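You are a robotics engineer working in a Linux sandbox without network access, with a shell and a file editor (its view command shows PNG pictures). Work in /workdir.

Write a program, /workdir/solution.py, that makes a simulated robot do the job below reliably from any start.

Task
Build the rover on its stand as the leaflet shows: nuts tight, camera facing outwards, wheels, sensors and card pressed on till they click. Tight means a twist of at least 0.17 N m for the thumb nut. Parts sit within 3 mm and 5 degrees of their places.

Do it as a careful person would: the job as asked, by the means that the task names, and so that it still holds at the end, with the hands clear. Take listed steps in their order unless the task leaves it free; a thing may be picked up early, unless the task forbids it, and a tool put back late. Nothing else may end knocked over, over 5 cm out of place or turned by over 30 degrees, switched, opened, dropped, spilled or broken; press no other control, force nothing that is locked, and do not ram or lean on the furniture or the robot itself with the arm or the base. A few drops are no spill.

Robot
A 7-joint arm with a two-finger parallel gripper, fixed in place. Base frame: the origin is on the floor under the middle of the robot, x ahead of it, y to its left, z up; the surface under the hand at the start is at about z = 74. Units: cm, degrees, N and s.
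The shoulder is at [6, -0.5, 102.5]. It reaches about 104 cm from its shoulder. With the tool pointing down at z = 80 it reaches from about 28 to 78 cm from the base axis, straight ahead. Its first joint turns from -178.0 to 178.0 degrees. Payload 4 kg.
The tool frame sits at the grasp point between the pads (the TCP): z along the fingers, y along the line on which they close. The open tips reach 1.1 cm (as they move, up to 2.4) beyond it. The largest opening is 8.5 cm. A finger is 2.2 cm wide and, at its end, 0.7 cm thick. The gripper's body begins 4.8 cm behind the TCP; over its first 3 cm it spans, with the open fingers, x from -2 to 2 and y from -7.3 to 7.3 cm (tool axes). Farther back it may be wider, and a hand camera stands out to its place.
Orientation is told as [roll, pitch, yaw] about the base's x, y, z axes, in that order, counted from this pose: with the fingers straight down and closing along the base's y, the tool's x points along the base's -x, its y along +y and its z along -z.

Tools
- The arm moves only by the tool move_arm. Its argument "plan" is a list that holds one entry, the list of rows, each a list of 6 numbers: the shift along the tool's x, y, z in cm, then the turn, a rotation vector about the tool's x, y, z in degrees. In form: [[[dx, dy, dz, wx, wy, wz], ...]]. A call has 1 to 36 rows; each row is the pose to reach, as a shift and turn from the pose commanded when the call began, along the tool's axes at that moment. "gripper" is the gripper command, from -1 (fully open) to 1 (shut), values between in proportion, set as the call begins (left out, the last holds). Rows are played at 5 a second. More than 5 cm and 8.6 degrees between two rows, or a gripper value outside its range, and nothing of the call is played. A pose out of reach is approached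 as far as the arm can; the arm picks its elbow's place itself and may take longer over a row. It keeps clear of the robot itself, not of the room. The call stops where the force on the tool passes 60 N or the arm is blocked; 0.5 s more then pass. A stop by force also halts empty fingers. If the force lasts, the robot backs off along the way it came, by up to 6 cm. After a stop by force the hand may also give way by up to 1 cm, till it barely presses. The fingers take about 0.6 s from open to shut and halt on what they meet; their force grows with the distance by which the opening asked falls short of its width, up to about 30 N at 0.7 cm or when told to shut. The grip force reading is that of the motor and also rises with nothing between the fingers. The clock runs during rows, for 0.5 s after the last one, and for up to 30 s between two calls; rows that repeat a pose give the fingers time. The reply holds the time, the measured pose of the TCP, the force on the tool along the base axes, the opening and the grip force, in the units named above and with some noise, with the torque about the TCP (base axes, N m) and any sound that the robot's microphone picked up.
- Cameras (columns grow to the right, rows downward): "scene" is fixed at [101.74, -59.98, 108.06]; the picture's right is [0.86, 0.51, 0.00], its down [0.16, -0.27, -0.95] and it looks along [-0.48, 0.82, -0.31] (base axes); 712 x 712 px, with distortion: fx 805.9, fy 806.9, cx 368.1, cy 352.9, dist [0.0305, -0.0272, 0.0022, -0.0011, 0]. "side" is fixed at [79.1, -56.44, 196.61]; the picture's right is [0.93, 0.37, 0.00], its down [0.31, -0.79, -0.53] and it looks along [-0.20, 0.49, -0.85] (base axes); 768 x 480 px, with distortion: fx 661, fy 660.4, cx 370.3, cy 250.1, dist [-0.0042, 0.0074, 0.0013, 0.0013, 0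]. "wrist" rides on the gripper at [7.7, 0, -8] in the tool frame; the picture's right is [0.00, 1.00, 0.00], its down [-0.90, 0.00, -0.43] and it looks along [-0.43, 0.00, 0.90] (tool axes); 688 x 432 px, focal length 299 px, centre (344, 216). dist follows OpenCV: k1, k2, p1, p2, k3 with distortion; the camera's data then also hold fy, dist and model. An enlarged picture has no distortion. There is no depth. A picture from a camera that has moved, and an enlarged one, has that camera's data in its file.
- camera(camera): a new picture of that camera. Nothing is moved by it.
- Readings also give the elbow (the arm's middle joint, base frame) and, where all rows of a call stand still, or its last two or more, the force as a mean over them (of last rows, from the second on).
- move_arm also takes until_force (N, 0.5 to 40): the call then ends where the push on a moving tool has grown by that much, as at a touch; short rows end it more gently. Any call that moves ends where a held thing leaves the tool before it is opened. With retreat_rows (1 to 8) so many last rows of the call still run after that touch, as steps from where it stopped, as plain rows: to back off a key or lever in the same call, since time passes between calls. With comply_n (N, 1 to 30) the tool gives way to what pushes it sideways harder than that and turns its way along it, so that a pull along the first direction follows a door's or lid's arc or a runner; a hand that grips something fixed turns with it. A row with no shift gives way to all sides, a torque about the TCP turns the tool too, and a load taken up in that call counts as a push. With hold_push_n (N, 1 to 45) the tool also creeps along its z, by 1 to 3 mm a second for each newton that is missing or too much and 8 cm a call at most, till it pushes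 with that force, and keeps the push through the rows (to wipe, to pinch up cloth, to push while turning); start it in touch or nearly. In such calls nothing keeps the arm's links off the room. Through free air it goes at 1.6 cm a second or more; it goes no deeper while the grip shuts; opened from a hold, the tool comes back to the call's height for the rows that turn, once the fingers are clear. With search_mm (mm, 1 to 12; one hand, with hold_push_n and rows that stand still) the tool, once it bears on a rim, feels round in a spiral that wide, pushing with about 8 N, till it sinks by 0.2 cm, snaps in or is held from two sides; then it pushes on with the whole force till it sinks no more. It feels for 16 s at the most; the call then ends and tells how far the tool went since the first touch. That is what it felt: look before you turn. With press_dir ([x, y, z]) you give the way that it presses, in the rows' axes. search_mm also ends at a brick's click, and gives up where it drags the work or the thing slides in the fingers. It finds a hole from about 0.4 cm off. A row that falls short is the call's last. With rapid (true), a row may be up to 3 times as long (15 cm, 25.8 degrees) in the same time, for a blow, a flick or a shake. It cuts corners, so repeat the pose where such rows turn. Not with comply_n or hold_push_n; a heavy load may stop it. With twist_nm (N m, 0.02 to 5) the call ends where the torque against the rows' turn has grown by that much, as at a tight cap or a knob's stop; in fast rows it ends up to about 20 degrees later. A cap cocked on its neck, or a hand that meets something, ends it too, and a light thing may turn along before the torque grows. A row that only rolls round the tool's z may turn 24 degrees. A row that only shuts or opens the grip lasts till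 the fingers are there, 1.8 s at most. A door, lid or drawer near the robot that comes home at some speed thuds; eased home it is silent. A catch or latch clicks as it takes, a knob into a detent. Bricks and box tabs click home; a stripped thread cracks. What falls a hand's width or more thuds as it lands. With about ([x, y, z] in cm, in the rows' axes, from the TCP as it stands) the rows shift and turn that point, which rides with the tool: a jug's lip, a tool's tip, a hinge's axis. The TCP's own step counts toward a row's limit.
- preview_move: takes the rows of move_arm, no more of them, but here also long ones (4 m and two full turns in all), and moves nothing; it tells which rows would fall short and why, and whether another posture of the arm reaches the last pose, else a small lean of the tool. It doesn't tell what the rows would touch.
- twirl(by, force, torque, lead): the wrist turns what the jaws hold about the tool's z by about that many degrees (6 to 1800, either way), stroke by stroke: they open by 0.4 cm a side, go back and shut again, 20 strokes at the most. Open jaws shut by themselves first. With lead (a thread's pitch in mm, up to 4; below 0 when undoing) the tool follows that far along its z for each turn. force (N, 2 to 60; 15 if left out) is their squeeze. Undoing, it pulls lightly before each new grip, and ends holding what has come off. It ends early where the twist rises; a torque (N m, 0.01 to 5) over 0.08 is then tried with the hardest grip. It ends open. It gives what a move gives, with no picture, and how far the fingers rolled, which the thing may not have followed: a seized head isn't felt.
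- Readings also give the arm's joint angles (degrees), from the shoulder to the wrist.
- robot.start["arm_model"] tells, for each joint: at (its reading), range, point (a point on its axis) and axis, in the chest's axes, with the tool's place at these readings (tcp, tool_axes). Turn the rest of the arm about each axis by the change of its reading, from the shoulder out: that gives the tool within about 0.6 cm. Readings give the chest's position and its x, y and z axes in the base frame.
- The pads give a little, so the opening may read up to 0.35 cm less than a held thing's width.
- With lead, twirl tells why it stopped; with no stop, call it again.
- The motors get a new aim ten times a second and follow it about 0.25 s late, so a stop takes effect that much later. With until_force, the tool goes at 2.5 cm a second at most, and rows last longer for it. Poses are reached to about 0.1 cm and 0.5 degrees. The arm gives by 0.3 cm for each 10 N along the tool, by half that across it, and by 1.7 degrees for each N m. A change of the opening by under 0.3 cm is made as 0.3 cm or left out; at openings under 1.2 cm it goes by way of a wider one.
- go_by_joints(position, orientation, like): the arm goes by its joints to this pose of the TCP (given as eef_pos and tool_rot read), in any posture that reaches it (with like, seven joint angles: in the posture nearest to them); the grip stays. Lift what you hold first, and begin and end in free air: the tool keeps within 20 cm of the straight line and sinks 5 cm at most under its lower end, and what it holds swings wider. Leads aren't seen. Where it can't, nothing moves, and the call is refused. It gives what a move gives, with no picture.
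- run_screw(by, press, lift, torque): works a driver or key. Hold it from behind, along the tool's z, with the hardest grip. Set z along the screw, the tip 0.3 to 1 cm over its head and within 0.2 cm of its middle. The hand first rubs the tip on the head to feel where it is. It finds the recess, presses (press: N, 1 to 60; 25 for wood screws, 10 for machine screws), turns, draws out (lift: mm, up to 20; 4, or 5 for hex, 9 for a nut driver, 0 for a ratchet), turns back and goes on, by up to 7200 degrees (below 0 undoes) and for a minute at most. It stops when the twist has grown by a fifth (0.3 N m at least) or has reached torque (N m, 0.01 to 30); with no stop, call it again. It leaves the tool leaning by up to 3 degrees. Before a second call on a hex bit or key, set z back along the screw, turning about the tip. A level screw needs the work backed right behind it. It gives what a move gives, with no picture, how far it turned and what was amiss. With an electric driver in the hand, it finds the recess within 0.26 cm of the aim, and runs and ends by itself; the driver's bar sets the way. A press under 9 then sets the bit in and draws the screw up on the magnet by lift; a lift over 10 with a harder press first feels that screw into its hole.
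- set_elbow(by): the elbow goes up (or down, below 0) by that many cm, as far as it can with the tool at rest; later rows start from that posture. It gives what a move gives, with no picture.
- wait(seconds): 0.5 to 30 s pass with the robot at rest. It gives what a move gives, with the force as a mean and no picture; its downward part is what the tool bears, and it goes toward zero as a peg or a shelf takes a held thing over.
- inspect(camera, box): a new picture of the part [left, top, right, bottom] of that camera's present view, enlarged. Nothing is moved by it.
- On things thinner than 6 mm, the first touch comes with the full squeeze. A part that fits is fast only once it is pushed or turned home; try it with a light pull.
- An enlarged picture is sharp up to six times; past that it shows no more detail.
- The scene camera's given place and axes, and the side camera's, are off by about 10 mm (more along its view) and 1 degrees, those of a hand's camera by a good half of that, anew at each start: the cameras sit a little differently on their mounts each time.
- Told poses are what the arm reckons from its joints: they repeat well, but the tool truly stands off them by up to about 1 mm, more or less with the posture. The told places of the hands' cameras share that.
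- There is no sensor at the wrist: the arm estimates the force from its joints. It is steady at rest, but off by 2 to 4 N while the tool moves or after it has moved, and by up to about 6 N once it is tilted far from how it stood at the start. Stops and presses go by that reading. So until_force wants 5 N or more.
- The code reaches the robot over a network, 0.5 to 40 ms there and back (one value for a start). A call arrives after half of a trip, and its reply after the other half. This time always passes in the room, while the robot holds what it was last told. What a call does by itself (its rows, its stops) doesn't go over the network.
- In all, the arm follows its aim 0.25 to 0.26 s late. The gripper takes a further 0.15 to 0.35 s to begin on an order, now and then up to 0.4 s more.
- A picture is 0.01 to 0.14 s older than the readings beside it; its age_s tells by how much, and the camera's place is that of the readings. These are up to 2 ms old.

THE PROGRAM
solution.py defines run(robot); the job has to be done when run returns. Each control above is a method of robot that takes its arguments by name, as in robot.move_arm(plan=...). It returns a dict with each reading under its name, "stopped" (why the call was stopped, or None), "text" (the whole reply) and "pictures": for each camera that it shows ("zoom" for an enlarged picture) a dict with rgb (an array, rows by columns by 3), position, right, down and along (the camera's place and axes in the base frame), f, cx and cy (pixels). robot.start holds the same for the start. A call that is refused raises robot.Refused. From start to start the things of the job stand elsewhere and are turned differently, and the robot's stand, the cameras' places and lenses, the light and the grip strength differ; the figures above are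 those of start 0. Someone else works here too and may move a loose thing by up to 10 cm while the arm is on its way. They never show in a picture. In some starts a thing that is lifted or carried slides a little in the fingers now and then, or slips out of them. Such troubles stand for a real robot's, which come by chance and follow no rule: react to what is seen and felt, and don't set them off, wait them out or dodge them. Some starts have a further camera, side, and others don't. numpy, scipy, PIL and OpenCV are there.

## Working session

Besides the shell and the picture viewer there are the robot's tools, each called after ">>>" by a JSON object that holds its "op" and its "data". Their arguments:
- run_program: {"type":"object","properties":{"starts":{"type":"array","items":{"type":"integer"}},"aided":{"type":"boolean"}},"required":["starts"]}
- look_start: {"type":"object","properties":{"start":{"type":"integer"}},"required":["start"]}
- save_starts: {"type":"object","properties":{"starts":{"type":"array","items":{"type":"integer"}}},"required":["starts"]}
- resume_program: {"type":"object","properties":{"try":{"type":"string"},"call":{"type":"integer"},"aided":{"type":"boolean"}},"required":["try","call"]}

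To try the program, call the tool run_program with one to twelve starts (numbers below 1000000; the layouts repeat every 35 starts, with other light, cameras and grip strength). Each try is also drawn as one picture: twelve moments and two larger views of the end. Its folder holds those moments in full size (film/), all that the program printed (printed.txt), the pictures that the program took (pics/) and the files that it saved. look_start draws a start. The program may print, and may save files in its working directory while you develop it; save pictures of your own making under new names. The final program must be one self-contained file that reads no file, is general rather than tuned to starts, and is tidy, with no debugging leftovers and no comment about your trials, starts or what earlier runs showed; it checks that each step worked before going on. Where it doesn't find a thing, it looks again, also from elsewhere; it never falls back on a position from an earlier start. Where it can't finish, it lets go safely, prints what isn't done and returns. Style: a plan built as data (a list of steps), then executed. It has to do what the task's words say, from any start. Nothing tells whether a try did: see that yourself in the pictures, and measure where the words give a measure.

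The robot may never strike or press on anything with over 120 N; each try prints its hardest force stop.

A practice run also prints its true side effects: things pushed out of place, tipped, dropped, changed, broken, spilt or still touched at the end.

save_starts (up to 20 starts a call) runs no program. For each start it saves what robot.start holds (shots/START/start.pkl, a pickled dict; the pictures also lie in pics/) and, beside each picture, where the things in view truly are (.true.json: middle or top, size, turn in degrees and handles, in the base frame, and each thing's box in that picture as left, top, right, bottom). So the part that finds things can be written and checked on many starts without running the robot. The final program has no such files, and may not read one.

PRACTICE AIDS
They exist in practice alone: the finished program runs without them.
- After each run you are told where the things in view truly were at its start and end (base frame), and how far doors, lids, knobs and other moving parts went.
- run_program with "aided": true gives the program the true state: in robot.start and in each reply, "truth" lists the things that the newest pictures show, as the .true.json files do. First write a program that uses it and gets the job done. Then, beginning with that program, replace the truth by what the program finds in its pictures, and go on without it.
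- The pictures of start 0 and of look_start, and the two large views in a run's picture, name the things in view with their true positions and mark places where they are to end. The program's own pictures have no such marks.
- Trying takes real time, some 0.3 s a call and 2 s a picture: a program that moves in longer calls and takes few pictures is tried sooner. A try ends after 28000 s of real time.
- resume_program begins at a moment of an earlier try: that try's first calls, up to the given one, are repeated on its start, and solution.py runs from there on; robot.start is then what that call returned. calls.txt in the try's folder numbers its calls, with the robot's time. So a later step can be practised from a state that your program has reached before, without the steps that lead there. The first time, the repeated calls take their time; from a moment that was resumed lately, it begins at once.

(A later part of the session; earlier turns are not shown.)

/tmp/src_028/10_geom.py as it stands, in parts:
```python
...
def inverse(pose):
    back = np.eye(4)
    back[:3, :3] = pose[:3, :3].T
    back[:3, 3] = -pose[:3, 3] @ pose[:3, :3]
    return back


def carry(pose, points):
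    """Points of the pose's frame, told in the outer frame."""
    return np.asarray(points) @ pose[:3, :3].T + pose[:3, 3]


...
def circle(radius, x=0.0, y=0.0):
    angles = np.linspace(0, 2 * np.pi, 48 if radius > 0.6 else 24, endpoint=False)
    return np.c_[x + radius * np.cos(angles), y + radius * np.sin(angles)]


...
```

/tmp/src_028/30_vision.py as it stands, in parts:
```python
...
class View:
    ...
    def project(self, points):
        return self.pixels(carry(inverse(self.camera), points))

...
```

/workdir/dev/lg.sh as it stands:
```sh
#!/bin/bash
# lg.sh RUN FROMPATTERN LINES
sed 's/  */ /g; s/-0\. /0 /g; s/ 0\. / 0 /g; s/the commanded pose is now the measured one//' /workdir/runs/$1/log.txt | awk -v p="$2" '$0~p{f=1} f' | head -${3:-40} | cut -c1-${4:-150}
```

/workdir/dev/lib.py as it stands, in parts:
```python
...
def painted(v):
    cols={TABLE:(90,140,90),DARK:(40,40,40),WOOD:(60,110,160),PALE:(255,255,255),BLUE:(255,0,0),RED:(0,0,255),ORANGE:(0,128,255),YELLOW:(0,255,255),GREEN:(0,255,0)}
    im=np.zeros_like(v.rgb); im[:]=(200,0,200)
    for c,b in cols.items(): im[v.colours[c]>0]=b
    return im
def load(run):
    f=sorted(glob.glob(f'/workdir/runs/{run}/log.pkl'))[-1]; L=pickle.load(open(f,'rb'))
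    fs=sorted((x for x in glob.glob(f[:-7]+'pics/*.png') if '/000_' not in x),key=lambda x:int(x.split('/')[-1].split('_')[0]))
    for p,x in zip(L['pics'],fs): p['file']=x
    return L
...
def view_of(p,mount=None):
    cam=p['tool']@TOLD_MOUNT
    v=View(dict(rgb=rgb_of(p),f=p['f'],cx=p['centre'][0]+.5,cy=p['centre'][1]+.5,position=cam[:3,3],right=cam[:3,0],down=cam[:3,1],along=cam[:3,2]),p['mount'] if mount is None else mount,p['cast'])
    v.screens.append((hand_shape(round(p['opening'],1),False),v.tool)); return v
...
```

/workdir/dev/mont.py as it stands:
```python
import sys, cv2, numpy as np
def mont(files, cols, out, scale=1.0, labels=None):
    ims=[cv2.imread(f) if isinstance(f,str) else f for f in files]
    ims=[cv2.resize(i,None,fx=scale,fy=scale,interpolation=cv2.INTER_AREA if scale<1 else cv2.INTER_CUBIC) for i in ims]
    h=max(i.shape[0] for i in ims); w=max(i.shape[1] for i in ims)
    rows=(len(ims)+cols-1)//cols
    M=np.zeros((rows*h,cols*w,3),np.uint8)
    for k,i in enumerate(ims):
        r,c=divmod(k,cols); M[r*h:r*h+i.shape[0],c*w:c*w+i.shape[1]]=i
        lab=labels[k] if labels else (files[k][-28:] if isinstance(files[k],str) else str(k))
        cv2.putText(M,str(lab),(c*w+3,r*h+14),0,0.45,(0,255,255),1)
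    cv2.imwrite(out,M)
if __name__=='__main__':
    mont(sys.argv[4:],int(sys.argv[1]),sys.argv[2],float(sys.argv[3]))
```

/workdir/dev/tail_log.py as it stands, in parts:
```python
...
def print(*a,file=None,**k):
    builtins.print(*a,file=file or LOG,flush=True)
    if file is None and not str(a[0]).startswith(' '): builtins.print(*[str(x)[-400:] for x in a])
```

>>> {"op": "run_program", "data": {"starts": [123,124,125,126,127,128,130,131,132,133,135,136]}}

```text
start 123: the program ran to its end; ended at 1291 s after 694 calls; force stops 0; side effects: none; picture: runs/028_start123/film.png
truly, at the start (base frame, cm): rover chassis middle [36.2, 35.2, 77.2], turned 137.0 degrees; gear motor middle [52.0, 5.2, 75.1], turned -36.0 degrees; gear motor middle [60.6, -1.4, 75.1], turned -47.0 degrees; gear motor middle [63.6, 20.1, 75.1], turned -15.0 degrees; gear motor middle [60.3, 12.4, 75.1], turned -46.0 degrees; battery pack middle [14.5, 39.6, 75.1], turned 12.0 degrees; motor clamp middle [49.3, 43.6, 74.6], turned -113.0 degrees; deck spacer middle [71.1, -8.5, 74.9], turned 2.0 degrees; motor clamp middle [43.4, 58.0, 74.6], turned -146.0 degrees; deck spacer middle [68.2, 7.5, 74.9], turned -168.0 degrees; rover deck middle [23.4, 48.8, 74.8], turned 64.0 degrees; rover wheel middle [74.7, -16.4, 74.9], turned -160.0 degrees; rover wheel middle [74.0, 0.0, 74.9], turned 96.0 degrees; rover wheel middle [82.2, -6.5, 74.9], turned -126.0 degrees; rover wheel middle [95.0, 7.4, 74.9], turned 176.0 degrees; thumb nut middle [62.5, 27.4, 74.6], turned -134.0 degrees
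truly, at the end (base frame, cm): rover chassis middle [50.1, 26.0, 80.2], turned 135.0 degrees; gear motor middle [43.7, 25.1, 78.5], turned 52.0 degrees; gear motor middle [51.1, 32.3, 78.5], turned 94.0 degrees; gear motor middle [49.0, 19.7, 78.5], turned 42.0 degrees; gear motor middle [56.4, 27.0, 78.5], turned 83.0 degrees; battery pack middle [50.1, 26.0, 78.5], turned -46.0 degrees; motor clamp middle [46.4, 22.4, 79.8], turned 135.0 degrees; deck spacer middle [53.8, 29.7, 81.3], turned 45.0 degrees; motor clamp middle [53.8, 29.7, 79.8], turned 135.0 degrees; deck spacer middle [46.4, 22.4, 81.3], turned -138.0 degrees; rover deck middle [51.1, 27.0, 83.0], turned -45.0 degrees; rover wheel middle [49.2, 34.2, 78.5], turned 45.0 degrees; rover wheel middle [50.9, 17.8, 78.5], turned 45.0 degrees; rover wheel middle [58.3, 25.1, 78.5], turned -135.0 degrees; rover wheel middle [41.9, 27.0, 78.5], turned -135.0 degrees; thumb nut middle [53.8, 29.7, 83.2], turned -137.0 degrees
lidar in its socket: the arm did not arrive: stopped in row 5: the held thing left the tool; the commanded pose is now the measured one
ALL DONE real 3104 cpu 100 MB 269

start 124: the program ran to its end; ended at 1463 s after 751 calls; force stops 0; side effects: none; picture: runs/028_start124/film.png
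truly, at the start (base frame, cm): rover chassis middle [29.6, 43.6, 77.2], turned -48.0 degrees; gear motor middle [62.8, 16.8, 75.1], turned -35.0 degrees; gear motor middle [56.1, 23.0, 75.1], turned -22.0 degrees; gear motor middle [43.7, 22.7, 75.1], turned -75.0 degrees; gear motor middle [53.0, 11.1, 75.1], turned -54.0 degrees; battery pack middle [35.5, 28.7, 75.1], turned 53.0 degrees; motor clamp middle [42.7, 57.5, 74.6], turned 110.0 degrees; deck spacer middle [45.7, 15.0, 74.9], turned 144.0 degrees; motor clamp middle [55.7, 46.3, 74.6], turned 153.0 degrees; deck spacer middle [69.5, 9.0, 74.9], turned 57.0 degrees; rover deck middle [18.2, 58.9, 74.8], turned -13.0 degrees; rover wheel middle [77.1, -8.2, 74.9], turned -115.0 degrees; rover wheel middle [82.2, 26.5, 74.9], turned -125.0 degrees; rover wheel middle [72.1, 1.0, 74.9], turned 25.0 degrees; rover wheel middle [79.7, 8.1, 74.9], turned 139.0 degrees; thumb nut middle [40.9, 39.2, 74.6], turned 155.0 degrees
truly, at the end (base frame, cm): rover chassis middle [46.5, 36.6, 80.2], turned -45.0 degrees; gear motor middle [47.5, 42.9, 78.5], turned -138.0 degrees; gear motor middle [40.2, 35.6, 78.5], turned -99.0 degrees; gear motor middle [45.5, 30.3, 78.5], turned -95.0 degrees; gear motor middle [52.8, 37.6, 78.5], turned -128.0 degrees; battery pack middle [46.5, 36.6, 78.5], turned -45.0 degrees; motor clamp middle [42.8, 32.9, 79.8], turned -45.0 degrees; deck spacer middle [42.8, 32.9, 81.3], turned 172.0 degrees; motor clamp middle [50.2, 40.2, 79.8], turned 135.0 degrees; deck spacer middle [50.2, 40.2, 81.2], turned 87.0 degrees; rover deck middle [47.5, 37.6, 82.9], turned -45.0 degrees; rover wheel middle [45.7, 44.8, 78.5], turned 45.0 degrees; rover wheel middle [47.4, 28.4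, 78.5], turned -135.0 degrees; rover wheel middle [38.3, 37.5, 78.5], turned -135.0 degrees; rover wheel middle [54.7, 35.7, 78.5], turned 45.0 degrees; thumb nut middle [42.9, 32.9, 83.2], turned -147.0 degrees
ALL DONE real 3464 cpu 96 MB 274

start 125: the program ran to its end; ended at 1293 s after 721 calls; force stops 0; side effects: none; picture: runs/028_start125/film.png
truly, at the start (base frame, cm): rover chassis middle [33.7, 36.4, 77.2], turned -44.0 degrees; gear motor middle [49.8, 18.7, 75.1], turned -62.0 degrees; gear motor middle [48.3, 2.9, 75.1], turned -65.0 degrees; gear motor middle [38.8, 13.0, 75.1], turned -21.0 degrees; gear motor middle [59.6, 17.4, 75.1], turned -54.0 degrees; battery pack middle [19.4, 29.9, 75.1], turned -76.0 degrees; motor clamp middle [12.6, 35.9, 74.6], turned 58.0 degrees; deck spacer middle [31.4, 23.6, 74.9], turned 138.0 degrees; motor clamp middle [36.8, 61.8, 74.6], turned -133.0 degrees; deck spacer middle [78.7, 16.6, 74.9], turned 129.0 degrees; rover deck middle [18.3, 56.0, 74.8], turned -81.0 degrees; rover wheel middle [57.6, -4.3, 74.9], turned -63.0 degrees; rover wheel middle [69.5, -17.1, 74.9], turned -88.0 degrees; rover wheel middle [63.8, 23.7, 74.9], turned 171.0 degrees; rover wheel middle [68.5, -5.3, 74.9], turned -50.0 degrees; thumb nut middle [46.8, 39.6, 74.6], turned 62.0 degrees
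truly, at the end (base frame, cm): rover chassis middle [43.0, 26.0, 80.2], turned -45.0 degrees; gear motor middle [49.3, 27.0, 78.5], turned -131.0 degrees; gear motor middle [36.7, 25.0, 78.5], turned -103.0 degrees; gear motor middle [44.1, 32.3, 78.5], turned -137.0 degrees; gear motor middle [41.9, 19.7, 78.5], turned -96.0 degrees; battery pack middle [43.0, 26.0, 78.5], turned -45.0 degrees; motor clamp middle [39.3, 22.3, 79.8], turned -45.0 degrees; deck spacer middle [39.3, 22.3, 81.3], turned -178.0 degrees; motor clamp middle [46.7, 29.6, 79.8], turned 135.0 degrees; deck spacer middle [46.7, 29.7, 81.2], turned -127.0 degrees; rover deck middle [44.0, 27.0, 82.9], turned -45.0 degrees; rover wheel middle [34.8, 26.9, 78.5], turned 44.0 degrees; rover wheel middle [42.2, 34.2, 78.5], turned 45.0 degrees; rover wheel middle [43.8, 17.8, 78.5], turned 45.0 degrees; rover wheel middle [51.2, 25.1, 78.5], turned -136.0 degrees; thumb nut middle [39.3, 22.3, 83.2], turned 29.0 degrees
ALL DONE real 2944 cpu 117 MB 273

start 126: the program ran to its end; ended at 1350 s after 759 calls; force stops 0; side effects: none; picture: runs/028_start126/film.png
truly, at the start (base frame, cm): rover chassis middle [23.8, 29.5, 77.2], turned -135.0 degrees; gear motor middle [46.2, 10.0, 75.1], turned -38.0 degrees; gear motor middle [61.8, 3.7, 75.1], turned -64.0 degrees; gear motor middle [50.1, 2.5, 75.1], turned -56.0 degrees; gear motor middle [52.4, 13.4, 75.1], turned -29.0 degrees; battery pack middle [46.2, 43.0, 75.1], turned 26.0 degrees; motor clamp middle [10.7, 39.9, 74.6], turned -120.0 degrees; deck spacer middle [66.0, 32.4, 74.9], turned 78.0 degrees; motor clamp middle [48.1, 32.5, 74.6], turned -146.0 degrees; deck spacer middle [33.4, 15.2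, 74.9], turned -113.0 degrees; rover deck middle [29.9, 55.1, 74.8], turned -85.0 degrees; rover wheel middle [59.8, -10.6, 74.9], turned -62.0 degrees; rover wheel middle [41.0, 5.7, 74.9], turned -64.0 degrees; rover wheel middle [69.8, -4.9, 74.9], turned 111.0 degrees; rover wheel middle [85.8, -4.2, 74.9], turned -137.0 degrees; thumb nut middle [60.4, 22.5, 74.6], turned -97.0 degrees
truly, at the end (base frame, cm): rover chassis middle [46.5, 22.5, 80.2], turned 134.0 degrees; gear motor middle [40.1, 21.6, 78.5], turned -174.0 degrees; gear motor middle [45.4, 16.2, 78.5], turned -169.0 degrees; gear motor middle [52.8, 23.4, 78.5], turned -133.0 degrees; gear motor middle [47.6, 28.8, 78.5], turned -139.0 degrees; battery pack middle [46.5, 22.5, 78.5], turned -46.0 degrees; motor clamp middle [50.2, 26.1, 79.8], turned 134.0 degrees; deck spacer middle [42.8, 18.9, 81.3], turned 125.0 degrees; motor clamp middle [42.8, 18.9, 79.8], turned 134.0 degrees; deck spacer middle [50.2, 26.1, 81.2], turned -161.0 degrees; rover deck middle [47.5, 23.5, 82.9], turned -45.0 degrees; rover wheel middle [54.7, 21.5, 78.5], turned -135.0 degrees; rover wheel middle [45.7, 30.7, 78.5], turned -135.0 degrees; rover wheel middle [38.3, 23.5, 78.5], turned -136.0 degrees; rover wheel middle [47.3, 14.2, 78.5], turned -135.0 degrees; thumb nut middle [42.8, 18.8, 83.2], turned 8.0 degrees
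room: the spacer is not where it was
chassis on the stand's pins: the arm did not arrive: stopped in row 2: the held thing left the tool; the commanded pose is now the measured one
clamp over its post: the arm did not arrive: stopped in row 3: the held thing left the tool; the commanded pose is now the measured one
ALL DONE real 2968 cpu 113 MB 270

start 127: the program ran to its end; ended at 1336 s after 772 calls; force stops 0; side effects: none; picture: runs/028_start127/film.png
truly, at the start (base frame, cm): rover chassis middle [14.4, 54.9, 77.2], turned -45.0 degrees; gear motor middle [32.2, 38.8, 75.1], turned -53.0 degrees; gear motor middle [30.3, 26.5, 75.1], turned -23.0 degrees; gear motor middle [40.2, 33.4, 75.1], turned -9.0 degrees; gear motor middle [40.4, 24.3, 75.1], turned -37.0 degrees; battery pack middle [-5.4, 65.5, 75.1], turned 5.0 degrees; motor clamp middle [32.8, 70.0, 74.6], turned 140.0 degrees; deck spacer middle [52.1, 25.7, 74.9], turned 108.0 degrees; motor clamp middle [39.3, 59.2, 74.6], turned -119.0 degrees; deck spacer middle [35.9, 21.2, 74.9], turned 20.0 degrees; rover deck middle [14.6, 81.0, 74.8], turned 96.0 degrees; rover wheel middle [71.7, 33.5, 74.9], turned -124.0 degrees; rover wheel middle [58.4, 40.1, 74.9], turned -72.0 degrees; rover wheel middle [60.5, 13.4, 74.9], turned 147.0 degrees; rover wheel middle [47.5, 29.8, 74.9], turned 137.0 degrees; thumb nut middle [17.8, 44.2, 74.6], turned -137.0 degrees
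truly, at the end (base frame, cm): rover chassis middle [28.9, 47.2, 80.2], turned -45.0 degrees; gear motor middle [29.9, 53.5, 78.5], turned 5.0 degrees; gear motor middle [27.9, 40.9, 78.5], turned 41.0 degrees; gear motor middle [22.5, 46.2, 78.5], turned 47.0 degrees; gear motor middle [35.2, 48.2, 78.5], turned -7.0 degrees; battery pack middle [28.9, 47.2, 78.5], turned -45.0 degrees; motor clamp middle [25.2, 43.5, 79.8], turned 135.0 degrees; deck spacer middle [32.5, 50.9, 81.3], turned -176.0 degrees; motor clamp middle [32.5, 50.9, 79.8], turned -45.0 degrees; deck spacer middle [25.2, 43.5, 81.3], turned 51.0 degrees; rover deck middle [27.9, 46.2, 82.9], turned 135.0 degrees; rover wheel middle [37.1, 46.3, 78.5], turned 46.0 degrees; rover wheel middle [20.6, 48.1, 78.5], turned 45.0 degrees; rover wheel middle [28.0, 55.4, 78.5], turned -135.0 degrees; rover wheel middle [29.7, 39.0, 78.5], turned 45.0 degrees; thumb nut middle [32.5, 50.9, 83.2], turned -26.0 degrees
room: the motor is not where it was
battery in its bay: the arm did not arrive: stopped in row 12: the held thing left the tool; the commanded pose is now the measured one
ALL DONE real 3034 cpu 107 MB 274

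start 128: the program ran to its end; ended at 1337 s after 776 calls; force stops 0; side effects: none; picture: runs/028_start128/film.png
truly, at the start (base frame, cm): rover chassis middle [26.6, 34.4, 77.2], turned 51.0 degrees; gear motor middle [56.2, 19.8, 75.1], turned -43.0 degrees; gear motor middle [63.5, 7.7, 75.1], turned -29.0 degrees; gear motor middle [36.4, 21.2, 75.1], turned -16.0 degrees; gear motor middle [53.4, 8.9, 75.1], turned -62.0 degrees; battery pack middle [37.7, 45.8, 75.1], turned -101.0 degrees; motor clamp middle [45.4, 59.0, 74.6], turned 130.0 degrees; deck spacer middle [63.2, 34.0, 74.9], turned -129.0 degrees; motor clamp middle [51.5, 47.9, 74.6], turned -55.0 degrees; deck spacer middle [61.0, 22.2, 74.9], turned -14.0 degrees; rover deck middle [13.3, 52.8, 74.8], turned -167.0 degrees; rover wheel middle [66.5, -9.1, 74.9], turned 160.0 degrees; rover wheel middle [81.4, 6.8, 74.9], turned -109.0 degrees; rover wheel middle [45.7, 23.8, 74.9], turned 41.0 degrees; rover wheel middle [77.0, -3.7, 74.9], turned -14.0 degrees; thumb nut middle [37.9, 56.5, 74.6], turned -127.0 degrees
truly, at the end (base frame, cm): rover chassis middle [43.0, 33.1, 80.2], turned -45.0 degrees; gear motor middle [42.0, 26.7, 78.5], turned -173.0 degrees; gear motor middle [44.0, 39.4, 78.5], turned -136.0 degrees; gear motor middle [49.3, 34.1, 78.5], turned -130.0 degrees; gear motor middle [36.7, 32.1, 78.5], turned 180.0 degrees; battery pack middle [43.0, 33.0, 78.5], turned -45.0 degrees; motor clamp middle [46.7, 36.7, 79.8], turned -45.0 degrees; deck spacer middle [39.3, 29.4, 81.3], turned -129.0 degrees; motor clamp middle [39.3, 29.4, 79.8], turned 134.0 degrees; deck spacer middle [46.6, 36.7, 81.2], turned 15.0 degrees; rover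 deck middle [42.0, 32.1, 83.0], turned 135.0 degrees; rover wheel middle [51.2, 32.2, 78.5], turned 45.0 degrees; rover wheel middle [34.8, 34.0, 78.5], turned 45.0 degrees; rover wheel middle [43.9, 24.8, 78.5], turned 45.0 degrees; rover wheel middle [42.1, 41.2, 78.5], turned 45.0 degrees; thumb nut middle [46.7, 36.7, 83.2], turned 127.0 degrees
motor in its pocket: the arm did not arrive: stopped in row 14: the held thing left the tool; the commanded pose is now the measured one
lidar in its socket: the arm did not arrive: stopped in row 6: the held thing left the tool; the commanded pose is now the measured one
ALL DONE real 2963 cpu 86 MB 268

start 130: the program ran to its end; ended at 1239 s after 686 calls; force stops 0; side effects: none; picture: runs/028_start130/film.png
truly, at the start (base frame, cm): rover chassis middle [34.1, 37.4, 77.2], turned -32.0 degrees; gear motor middle [59.0, 7.6, 75.1], turned -39.0 degrees; gear motor middle [46.7, -0.3, 75.1], turned -45.0 degrees; gear motor middle [44.3, 8.4, 75.1], turned -29.0 degrees; gear motor middle [54.3, -1.2, 75.1], turned -43.0 degrees; battery pack middle [5.9, 48.6, 75.1], turned -160.0 degrees; motor clamp middle [22.0, 60.3, 74.6], turned -144.0 degrees; deck spacer middle [60.8, -3.4, 74.9], turned 75.0 degrees; motor clamp middle [42.2, 48.3, 74.6], turned 118.0 degrees; deck spacer middle [26.5, 24.8, 74.9], turned 45.0 degrees; rover deck middle [21.6, 45.9, 74.8], turned -48.0 degrees; rover wheel middle [69.9, -17.3, 74.9], turned 75.0 degrees; rover wheel middle [46.4, 18.5, 74.9], turned 99.0 degrees; rover wheel middle [64.8, 19.1, 74.9], turned -63.0 degrees; rover wheel middle [53.7, 23.5, 74.9], turned -38.0 degrees; thumb nut middle [63.0, -9.5, 74.6], turned -175.0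 degrees
truly, at the end (base frame, cm): rover chassis middle [43.0, 26.0, 80.2], turned -45.0 degrees; gear motor middle [49.4, 27.0, 78.5], turned 85.0 degrees; gear motor middle [36.7, 25.0, 78.5], turned 50.0 degrees; gear motor middle [42.0, 19.7, 78.5], turned 44.0 degrees; gear motor middle [44.1, 32.3, 78.5], turned 92.0 degrees; battery pack middle [43.0, 26.0, 78.5], turned 135.0 degrees; motor clamp middle [46.7, 29.7, 79.8], turned 135.0 degrees; deck spacer middle [46.7, 29.7, 81.3], turned 106.0 degrees; motor clamp middle [39.4, 22.3, 79.8], turned -45.0 degrees; deck spacer middle [39.4, 22.3, 81.3], turned 17.0 degrees; rover deck middle [44.0, 27.0, 83.0], turned -45.0 degrees; rover wheel middle [42.2, 34.2, 78.5], turned -135.0 degrees; rover wheel middle [51.2, 25.1, 78.5], turned 44.0 degrees; rover wheel middle [43.9, 17.8, 78.5], turned 45.0 degrees; rover wheel middle [34.8, 26.9, 78.5], turned 45.0 degrees; thumb nut middle [46.7, 29.7, 83.2], turned -53.0 degrees
ALL DONE real 2830 cpu 98 MB 272

start 131: the program ran to its end; ended at 1220 s after 670 calls; force stops 0; side effects: none; picture: runs/028_start131/film.png
truly, at the start (base frame, cm): rover chassis middle [14.0, 41.9, 77.2], turned -14.0 degrees; gear motor middle [32.1, 19.6, 75.1], turned -39.0 degrees; gear motor middle [37.3, 13.7, 75.1], turned -47.0 degrees; gear motor middle [43.5, 24.9, 75.1], turned -67.0 degrees; gear motor middle [51.7, 21.5, 75.1], turned -33.0 degrees; battery pack middle [-6.4, 54.2, 75.1], turned 29.0 degrees; motor clamp middle [46.1, 34.3, 74.6], turned 177.0 degrees; deck spacer middle [45.0, 46.9, 74.9], turned 141.0 degrees; motor clamp middle [23.5, 75.7, 74.6], turned 17.0 degrees; deck spacer middle [29.1, 14.9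, 74.9], turned 90.0 degrees; rover deck middle [4.3, 66.2, 74.8], turned 110.0 degrees; rover wheel middle [42.6, 8.7, 74.9], turned -45.0 degrees; rover wheel middle [47.8, 2.7, 74.9], turned -64.0 degrees; rover wheel middle [65.4, 2.8, 74.9], turned 58.0 degrees; rover wheel middle [56.9, 11.1, 74.9], turned 62.0 degrees; thumb nut middle [24.7, 59.4, 74.6], turned -62.0 degrees
truly, at the end (base frame, cm): rover chassis middle [28.9, 40.1, 80.2], turned -45.0 degrees; gear motor middle [27.8, 33.8, 78.5], turned -89.0 degrees; gear motor middle [35.2, 41.2, 78.5], turned -130.0 degrees; gear motor middle [22.5, 39.1, 78.5], turned -98.0 degrees; gear motor middle [29.8, 46.5, 78.5], turned -136.0 degrees; battery pack middle [28.9, 40.1, 78.5], turned -45.0 degrees; motor clamp middle [25.2, 36.5, 79.8], turned -45.0 degrees; deck spacer middle [25.2, 36.5, 81.3], turned 156.0 degrees; motor clamp middle [32.5, 43.8, 79.8], turned -45.0 degrees; deck spacer middle [32.5, 43.8, 81.2], turned 157.0 degrees; rover deck middle [27.8, 39.2, 83.0], turned 135.0 degrees; rover wheel middle [29.7, 31.9, 78.5], turned -133.0 degrees; rover wheel middle [20.6, 41.0, 78.5], turned 45.0 degrees; rover wheel middle [27.9, 48.3, 78.5], turned -135.0 degrees; rover wheel middle [37.1, 39.3, 78.5], turned 45.0 degrees; thumb nut middle [32.5, 43.8, 83.2], turned -179.0 degrees
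ALL DONE real 2787 cpu 85 MB 268

start 132: the program ran to its end; ended at 4025 s after 1554 calls; force stops 0; side effects: rv wheel0 on the floor; rv camera on the floor; picture: runs/028_start132/film.png
truly, at the start (base frame, cm): rover chassis middle [29.9, 41.5, 77.2], turned 14.0 degrees; gear motor middle [42.5, 12.6, 75.1], turned -57.0 degrees; gear motor middle [52.2, 6.0, 75.1], turned -33.0 degrees; gear motor middle [49.6, 19.5, 75.1], turned -6.0 degrees; gear motor middle [54.7, 10.0, 75.1], turned -49.0 degrees; battery pack middle [11.9, 45.5, 75.1], turned -86.0 degrees; motor clamp middle [40.9, 59.5, 74.6], turned 171.0 degrees; deck spacer middle [40.3, 18.9, 74.9], turned -124.0 degrees; motor clamp middle [47.8, 47.3, 74.6], turned -140.0 degrees; deck spacer middle [63.9, 8.9, 74.9], turned 166.0 degrees; rover deck middle [21.4, 60.5, 74.8], turned 131.0 degrees; rover wheel middle [51.5, 30.7, 74.9], turned -14.0 degrees; rover wheel middle [71.6, 2.2, 74.9], turned 57.0 degrees; rover wheel middle [88.6, 17.3, 74.9], turned 150.0 degrees; rover wheel middle [60.5, 17.0, 74.9], turned 115.0 degrees; thumb nut middle [43.2, 25.5, 74.6], turned -108.0 degrees
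truly, at the end (base frame, cm): rover chassis middle [43.0, 33.1, 80.2], turned -45.0 degrees; gear motor middle [41.9, 26.8, 78.5], turned -93.0 degrees; gear motor middle [44.1, 39.4, 78.5], turned -139.0 degrees; gear motor middle [36.7, 32.1, 78.5], turned -97.0 degrees; gear motor middle [49.3, 34.0, 78.5], turned -128.0 degrees; battery pack middle [43.0, 33.1, 78.5], turned -46.0 degrees; motor clamp middle [39.3, 29.4, 79.8], turned -46.0 degrees; deck spacer middle [39.3, 29.5, 81.3], turned -66.0 degrees; motor clamp middle [46.7, 36.7, 79.8], turned 134.0 degrees; deck spacer middle [46.6, 36.7, 81.2], turned -175.0 degrees; rover deck middle [42.0, 32.1, 83.0], turned 135.0 degrees; rover wheel middle [60.1, -19.8, 0.9], turned -2.0 degrees; rover wheel middle [71.6, 2.2, 74.9], turned 57.0 degrees; rover wheel middle [88.6, 17.3, 74.9], turned 150.0 degrees; rover wheel middle [60.5, 17.0, 74.9], turned 115.0 degrees; thumb nut middle [39.3, 29.4, 83.2], turned -46.0 degrees
camera in its socket, facing outwards: the camera could not be taken up
camera in its socket, facing outwards: the camera could not be taken up
camera in its socket, facing outwards: the camera is not where it was
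camera in its socket, facing outwards: the camera is not where it was
camera in its socket, facing outwards: the camera can't be gripped where it lies
camera in its socket, facing outwards: the camera can't be gripped where it lies
camera in its socket, facing outwards: the camera can't be gripped where it lies
camera in its socket, facing outwards: the arm falls short
FAILED real 8139 cpu 2120 MB 330

start 133: the program ran to its end; ended at 1429 s after 776 calls; force stops 0; side effects: none; picture: runs/028_start133/film.png
truly, at the start (base frame, cm): rover chassis middle [33.5, 32.5, 77.2], turned -49.0 degrees; gear motor middle [47.8, 7.8, 75.1], turned -78.0 degrees; gear motor middle [55.3, 0.7, 75.1], turned -43.0 degrees; gear motor middle [63.6, 8.7, 75.1], turned -46.0 degrees; gear motor middle [58.9, 7.0, 75.1], turned -32.0 degrees; battery pack middle [16.7, 37.9, 75.1], turned -52.0 degrees; motor clamp middle [55.2, 16.9, 74.6], turned 158.0 degrees; deck spacer middle [89.4, 26.4, 74.9], turned -51.0 degrees; motor clamp middle [54.7, 40.9, 74.6], turned -78.0 degrees; deck spacer middle [77.2, -0.9, 74.9], turned 51.0 degrees; rover deck middle [31.1, 56.0, 74.8], turned 147.0 degrees; rover wheel middle [85.2, -14.5, 74.9], turned -41.0 degrees; rover wheel middle [66.2, -12.9, 74.9], turned 122.0 degrees; rover wheel middle [79.0, 23.7, 74.9], turned -110.0 degrees; rover wheel middle [73.5, 4.6, 74.9], turned -19.0 degrees; thumb nut middle [67.4, 15.5, 74.6], turned 75.0 degrees
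truly, at the end (base frame, cm): rover chassis middle [50.1, 26.0, 80.2], turned -46.0 degrees; gear motor middle [48.9, 19.7, 78.5], turned -175.0 degrees; gear motor middle [56.4, 26.9, 78.5], turned -130.0 degrees; gear motor middle [51.2, 32.3, 78.5], turned -141.0 degrees; gear motor middle [43.7, 25.1, 78.5], turned 179.0 degrees; battery pack middle [50.1, 26.0, 78.5], turned -46.0 degrees; motor clamp middle [53.8, 29.6, 79.8], turned 133.0 degrees; deck spacer middle [46.3, 22.4, 81.3], turned -38.0 degrees; motor clamp middle [46.3, 22.4, 79.8], turned 133.0 degrees; deck spacer middle [53.7, 29.6, 81.2], turned 79.0 degrees; rover deck middle [49.0, 25.1, 83.0], turned 135.0 degrees; rover wheel middle [49.3, 34.3, 78.5], turned 44.0 degrees; rover wheel middle [58.2, 25.0, 78.5], turned 44.0 degrees; rover wheel middle [50.8, 17.8, 78.5], turned -136.0 degrees; rover wheel middle [41.9, 27.0, 78.5], turned 44.0 degrees; thumb nut middle [46.3, 22.4, 83.2], turned 75.0 degrees
ALL DONE real 3176 cpu 78 MB 272

start 135: the program ran to its end; ended at 1452 s after 797 calls; force stops 0; side effects: none; picture: runs/028_start135/film.png
truly, at the start (base frame, cm): rover chassis middle [23.9, 42.2, 77.2], turned -43.0 degrees; gear motor middle [30.7, 20.4, 75.1], turned -55.0 degrees; gear motor middle [38.3, 7.7, 75.1], turned -32.0 degrees; gear motor middle [44.0, 21.8, 75.1], turned -63.0 degrees; gear motor middle [41.0, 12.8, 75.1], turned -70.0 degrees; battery pack middle [2.9, 60.6, 75.1], turned -94.0 degrees; motor clamp middle [-1.9, 52.6, 74.6], turned -33.0 degrees; deck spacer middle [62.2, 33.4, 74.9], turned 140.0 degrees; motor clamp middle [38.6, 52.9, 74.6], turned 78.0 degrees; deck spacer middle [43.3, 29.8, 74.9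], turned 162.0 degrees; rover deck middle [15.6, 56.2, 74.8], turned -45.0 degrees; rover wheel middle [65.3, -8.7, 74.9], turned -66.0 degrees; rover wheel middle [53.6, -4.5, 74.9], turned -41.0 degrees; rover wheel middle [72.1, 22.5, 74.9], turned -102.0 degrees; rover wheel middle [73.5, -1.6, 74.9], turned 119.0 degrees; thumb nut middle [24.1, 26.8, 74.6], turned 148.0 degrees
truly, at the end (base frame, cm): rover chassis middle [35.9, 33.1, 80.2], turned -46.0 degrees; gear motor middle [42.2, 34.0, 78.5], turned -134.0 degrees; gear motor middle [29.6, 32.2, 78.5], turned 178.0 degrees; gear motor middle [37.0, 39.4, 78.5], turned -143.0 degrees; gear motor middle [34.8, 26.8, 78.5], turned -175.0 degrees; battery pack middle [35.9, 33.1, 78.5], turned 134.0 degrees; motor clamp middle [39.6, 36.7, 79.8], turned -46.0 degrees; deck spacer middle [32.2, 29.4, 81.3], turned -177.0 degrees; motor clamp middle [32.2, 29.5, 79.8], turned 134.0 degrees; deck spacer middle [39.6, 36.7, 81.2], turned 172.0 degrees; rover deck middle [36.9, 34.1, 82.9], turned -45.0 degrees; rover wheel middle [44.1, 32.1, 78.5], turned -136.0 degrees; rover wheel middle [27.7, 34.1, 78.5], turned -150.0 degrees; rover wheel middle [36.7, 24.9, 78.5], turned -136.0 degrees; rover wheel middle [35.1, 41.3, 78.5], turned -136.0 degrees; thumb nut middle [39.6, 36.7, 83.2], turned 44.0 degrees
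ALL DONE real 3251 cpu 94 MB 272

start 136: the program ran to its end; ended at 1311 s after 730 calls; force stops 0; side effects: none; picture: runs/028_start136/film.png
truly, at the start (base frame, cm): rover chassis middle [40.6, 42.5, 77.2], turned 111.0 degrees; gear motor middle [52.7, 13.0, 75.1], turned -40.0 degrees; gear motor middle [59.1, 2.6, 75.1], turned -18.0 degrees; gear motor middle [56.5, 17.8, 75.1], turned -49.0 degrees; gear motor middle [72.4, 13.0, 75.1], turned -59.0 degrees; battery pack middle [45.1, 69.2, 75.1], turned 174.0 degrees; motor clamp middle [19.8, 41.8, 74.6], turned -179.0 degrees; deck spacer middle [41.2, 24.7, 74.9], turned -49.0 degrees; motor clamp middle [67.4, 42.9, 74.6], turned -40.0 degrees; deck spacer middle [69.0, 30.4, 74.9], turned -43.0 degrees; rover deck middle [24.7, 61.8, 74.8], turned -77.0 degrees; rover wheel middle [42.8, 16.8, 74.9], turned -30.0 degrees; rover wheel middle [78.4, -8.5, 74.9], turned -21.0 degrees; rover wheel middle [89.8, 1.8, 74.9], turned -47.0 degrees; rover wheel middle [87.2, 22.1, 74.9], turned 145.0 degrees; thumb nut middle [75.7, 4.2, 74.6], turned 52.0 degrees
truly, at the end (base frame, cm): rover chassis middle [50.1, 33.1, 80.2], turned 135.0 degrees; gear motor middle [43.8, 32.1, 78.5], turned 50.0 degrees; gear motor middle [56.4, 34.1, 78.5], turned 82.0 degrees; gear motor middle [49.0, 26.8, 78.5], turned 42.0 degrees; gear motor middle [51.1, 39.4, 78.5], turned 94.0 degrees; battery pack middle [50.1, 33.0, 78.5], turned 134.0 degrees; motor clamp middle [53.8, 36.7, 79.8], turned 134.0 degrees; deck spacer middle [53.8, 36.7, 81.3], turned -32.0 degrees; motor clamp middle [46.4, 29.4, 79.8], turned -45.0 degrees; deck spacer middle [46.4, 29.4, 81.2],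 turned -45.0 degrees; rover deck middle [51.1, 34.0, 83.0], turned -45.0 degrees; rover wheel middle [50.9, 24.9, 78.5], turned -135.0 degrees; rover wheel middle [58.3, 32.2, 78.5], turned -137.0 degrees; rover wheel middle [49.3, 41.3, 78.5], turned 44.0 degrees; rover wheel middle [41.9, 34.0, 78.5], turned -135.0 degrees; thumb nut middle [53.8, 36.7, 83.2], turned 61.0 degrees
spacer over its post: the fingers did not get hold of the spacer
ALL DONE real 3016 cpu 93 MB 261
```

```bash
cd /workdir; bash dev/lg.sh 028_start132 "==" 50 250 | grep -v "push 6" | grep -v check_grasp; ls runs/028_start135/film; cat > /tmp/t1.py <<'E'
import sys; sys.path.insert(0,'/workdir/dev')
from lib import *
L=load('028_start132'); ims=[]
print(L['table'][:4,:2],L['cast'])
for i in [i for i,p in enumerate(L['pics'][:6]) if p['tool'][2,3]>116]:
    v=view_of(L['pics'][i],L['mount']); im=v.rgb[...,::-1].copy(); print(v.cast)
    c=L['table'][:4].copy(); c[:,2]=74
    for a,b in zip(c,np.roll(c,1,0)):
        P=np.linspace(a,b,200); P=P[carry(inverse(v.camera),P)[:,2]>1]
        for p in v.project(P): cv2.circle(im,(int(p[0]),int(p[1])),1,(0,0,255),-1)
    ims+=[im,painted(v)]
mont(ims,2,'/tmp/a.png',.9)
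E
python /tmp/t1.py
```

```text
 == None survey 0.0
 [ 0.42 -0.223 -0.184 -0.087 -0.503 0.398] 73.922 sta0.65 lea0.52 cha0.53 dec0.65 cla0.77 cla0.68 bat0.63 whe0.71 whe0.65 whe0.62 whe0.60 woo0.69 car0.62 mot0.40 mot0.34 mot0.33 lid0.47 thu0.67 thu0.59 cam0.71 spa0.70 spa0.70 mot0.51
 == None room 102.9
 [5] examine clamp p24 0.84 [-0.01 -0.02 0 0. 0 -0.03]
 [7] grasp clamp p25 0.73 [-0.02 0.02 0 0 0 0.11]
 push 5 [-0.02 -0.04 0.09] 
 put_down t 133.3 cpu 0.5 p 26
 set_aside clamp t 133.3 cpu 1.3 p 26
 [17] examine camera p28 0.68 [ 0 0.01 0 0 0. 0.19]
 [21] grasp camera p29 0.66 [-0.01 0.02 0 0 0 0.09]
 push 5 [-0.04 0.02 -0.05] 
 put_down t 165.1 cpu 0.3 p 30
 set_aside camera t 165.1 cpu 1.8 p 30
 [34] examine wheel p32 0.72 [ 0 -0.01 0 0 0 0 ]
 [36] grasp wheel p33 0.61 [-0.02 0.02 0 0. 0 0 ]
 push 5 [-0.13 -0.03 -0.03] 
 put_down t 199.2 cpu 1.5 p 34
 set_aside wheel t 199.2 cpu 2.9 p 34
 [43] examine thumb nut p36 0.70 [-0.01 0.03 0 0 0 0 ]
 [45] grasp thumb nut p37 0.70 [0 -0.01 0 0 0 0 ]
 push 5 [0.01 0.08 0.02] 
 put_down t 236.5 cpu 2.3 p 38
 set_aside thumb nut t 236.5 cpu 4.0 p 38
 == 0 chassis on the stand's pins 236.5
 [55] examine chassis p40 0.60 [0 0.01 0 0 0 0 ]
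 [57] grasp chassis p41 0.52 [-0.02 -0.02 0 0 0 0.03]
 [60] line_up stand p43 0.43 [ 0.06 0.08 0 0 0. -0.02]
 lay True short 0.05 clicks 0 t 261.1 lean 0
 [61] verify chassis p44 0.62 [-0.03 -0.03 0 0 0 -0.23]
 == 1 battery in its bay 266.9
 [63] examine battery p46 0.71 [ 0.01 0 0 0 0. -0.08]
 [64] grasp battery p47 0.70 [ 0.01 0 0 0 0 -0.03]
 [66] line_up chassis p49 0.47 [-0.06 -0.02 0.02 0 0 -0.02]
 lay True short 0.09 clicks 0 t 291.8 lean 0
 [67] verify battery p50 0.72 [ 0.09 0 0 0 0 -0.1 ]
 == 2 motor in its pocket 295.9
 [69] review camera p51 0.03 [-0.09 0.6 0 0 0 -8.72]
 [70] review camera p52 0.04 [ 0.02 0 0. 0 0 1.75]
 [73] examine motor p53 0.69 [ 0.01 -0.01 0 0 0 0.4 ]
 [75] grasp motor p54 0.62 [0 0.01 0 0 0 0.03]
 [78] line_up chassis p56 0.55 [ 0.01 -0.04 0.03 0 0 0 ]
00_0s.png
01_43s.png
02_115s.png
03_164s.png
04_229s.png
05_353s.png
06_490s.png
07_754s.png
08_881s.png
09_1034s.png
10_1274s.png
11_1452s.png
[[124.844   8.968]
 [ 57.667 110.404]
 [ -8.99   66.259]
 [ 58.187 -35.176]] (0.29415416717529297, 0.05340909957885742)
(0.2986307144165039, 0.05368995666503906)
(0.29415416717529297, 0.05340909957885742)
```

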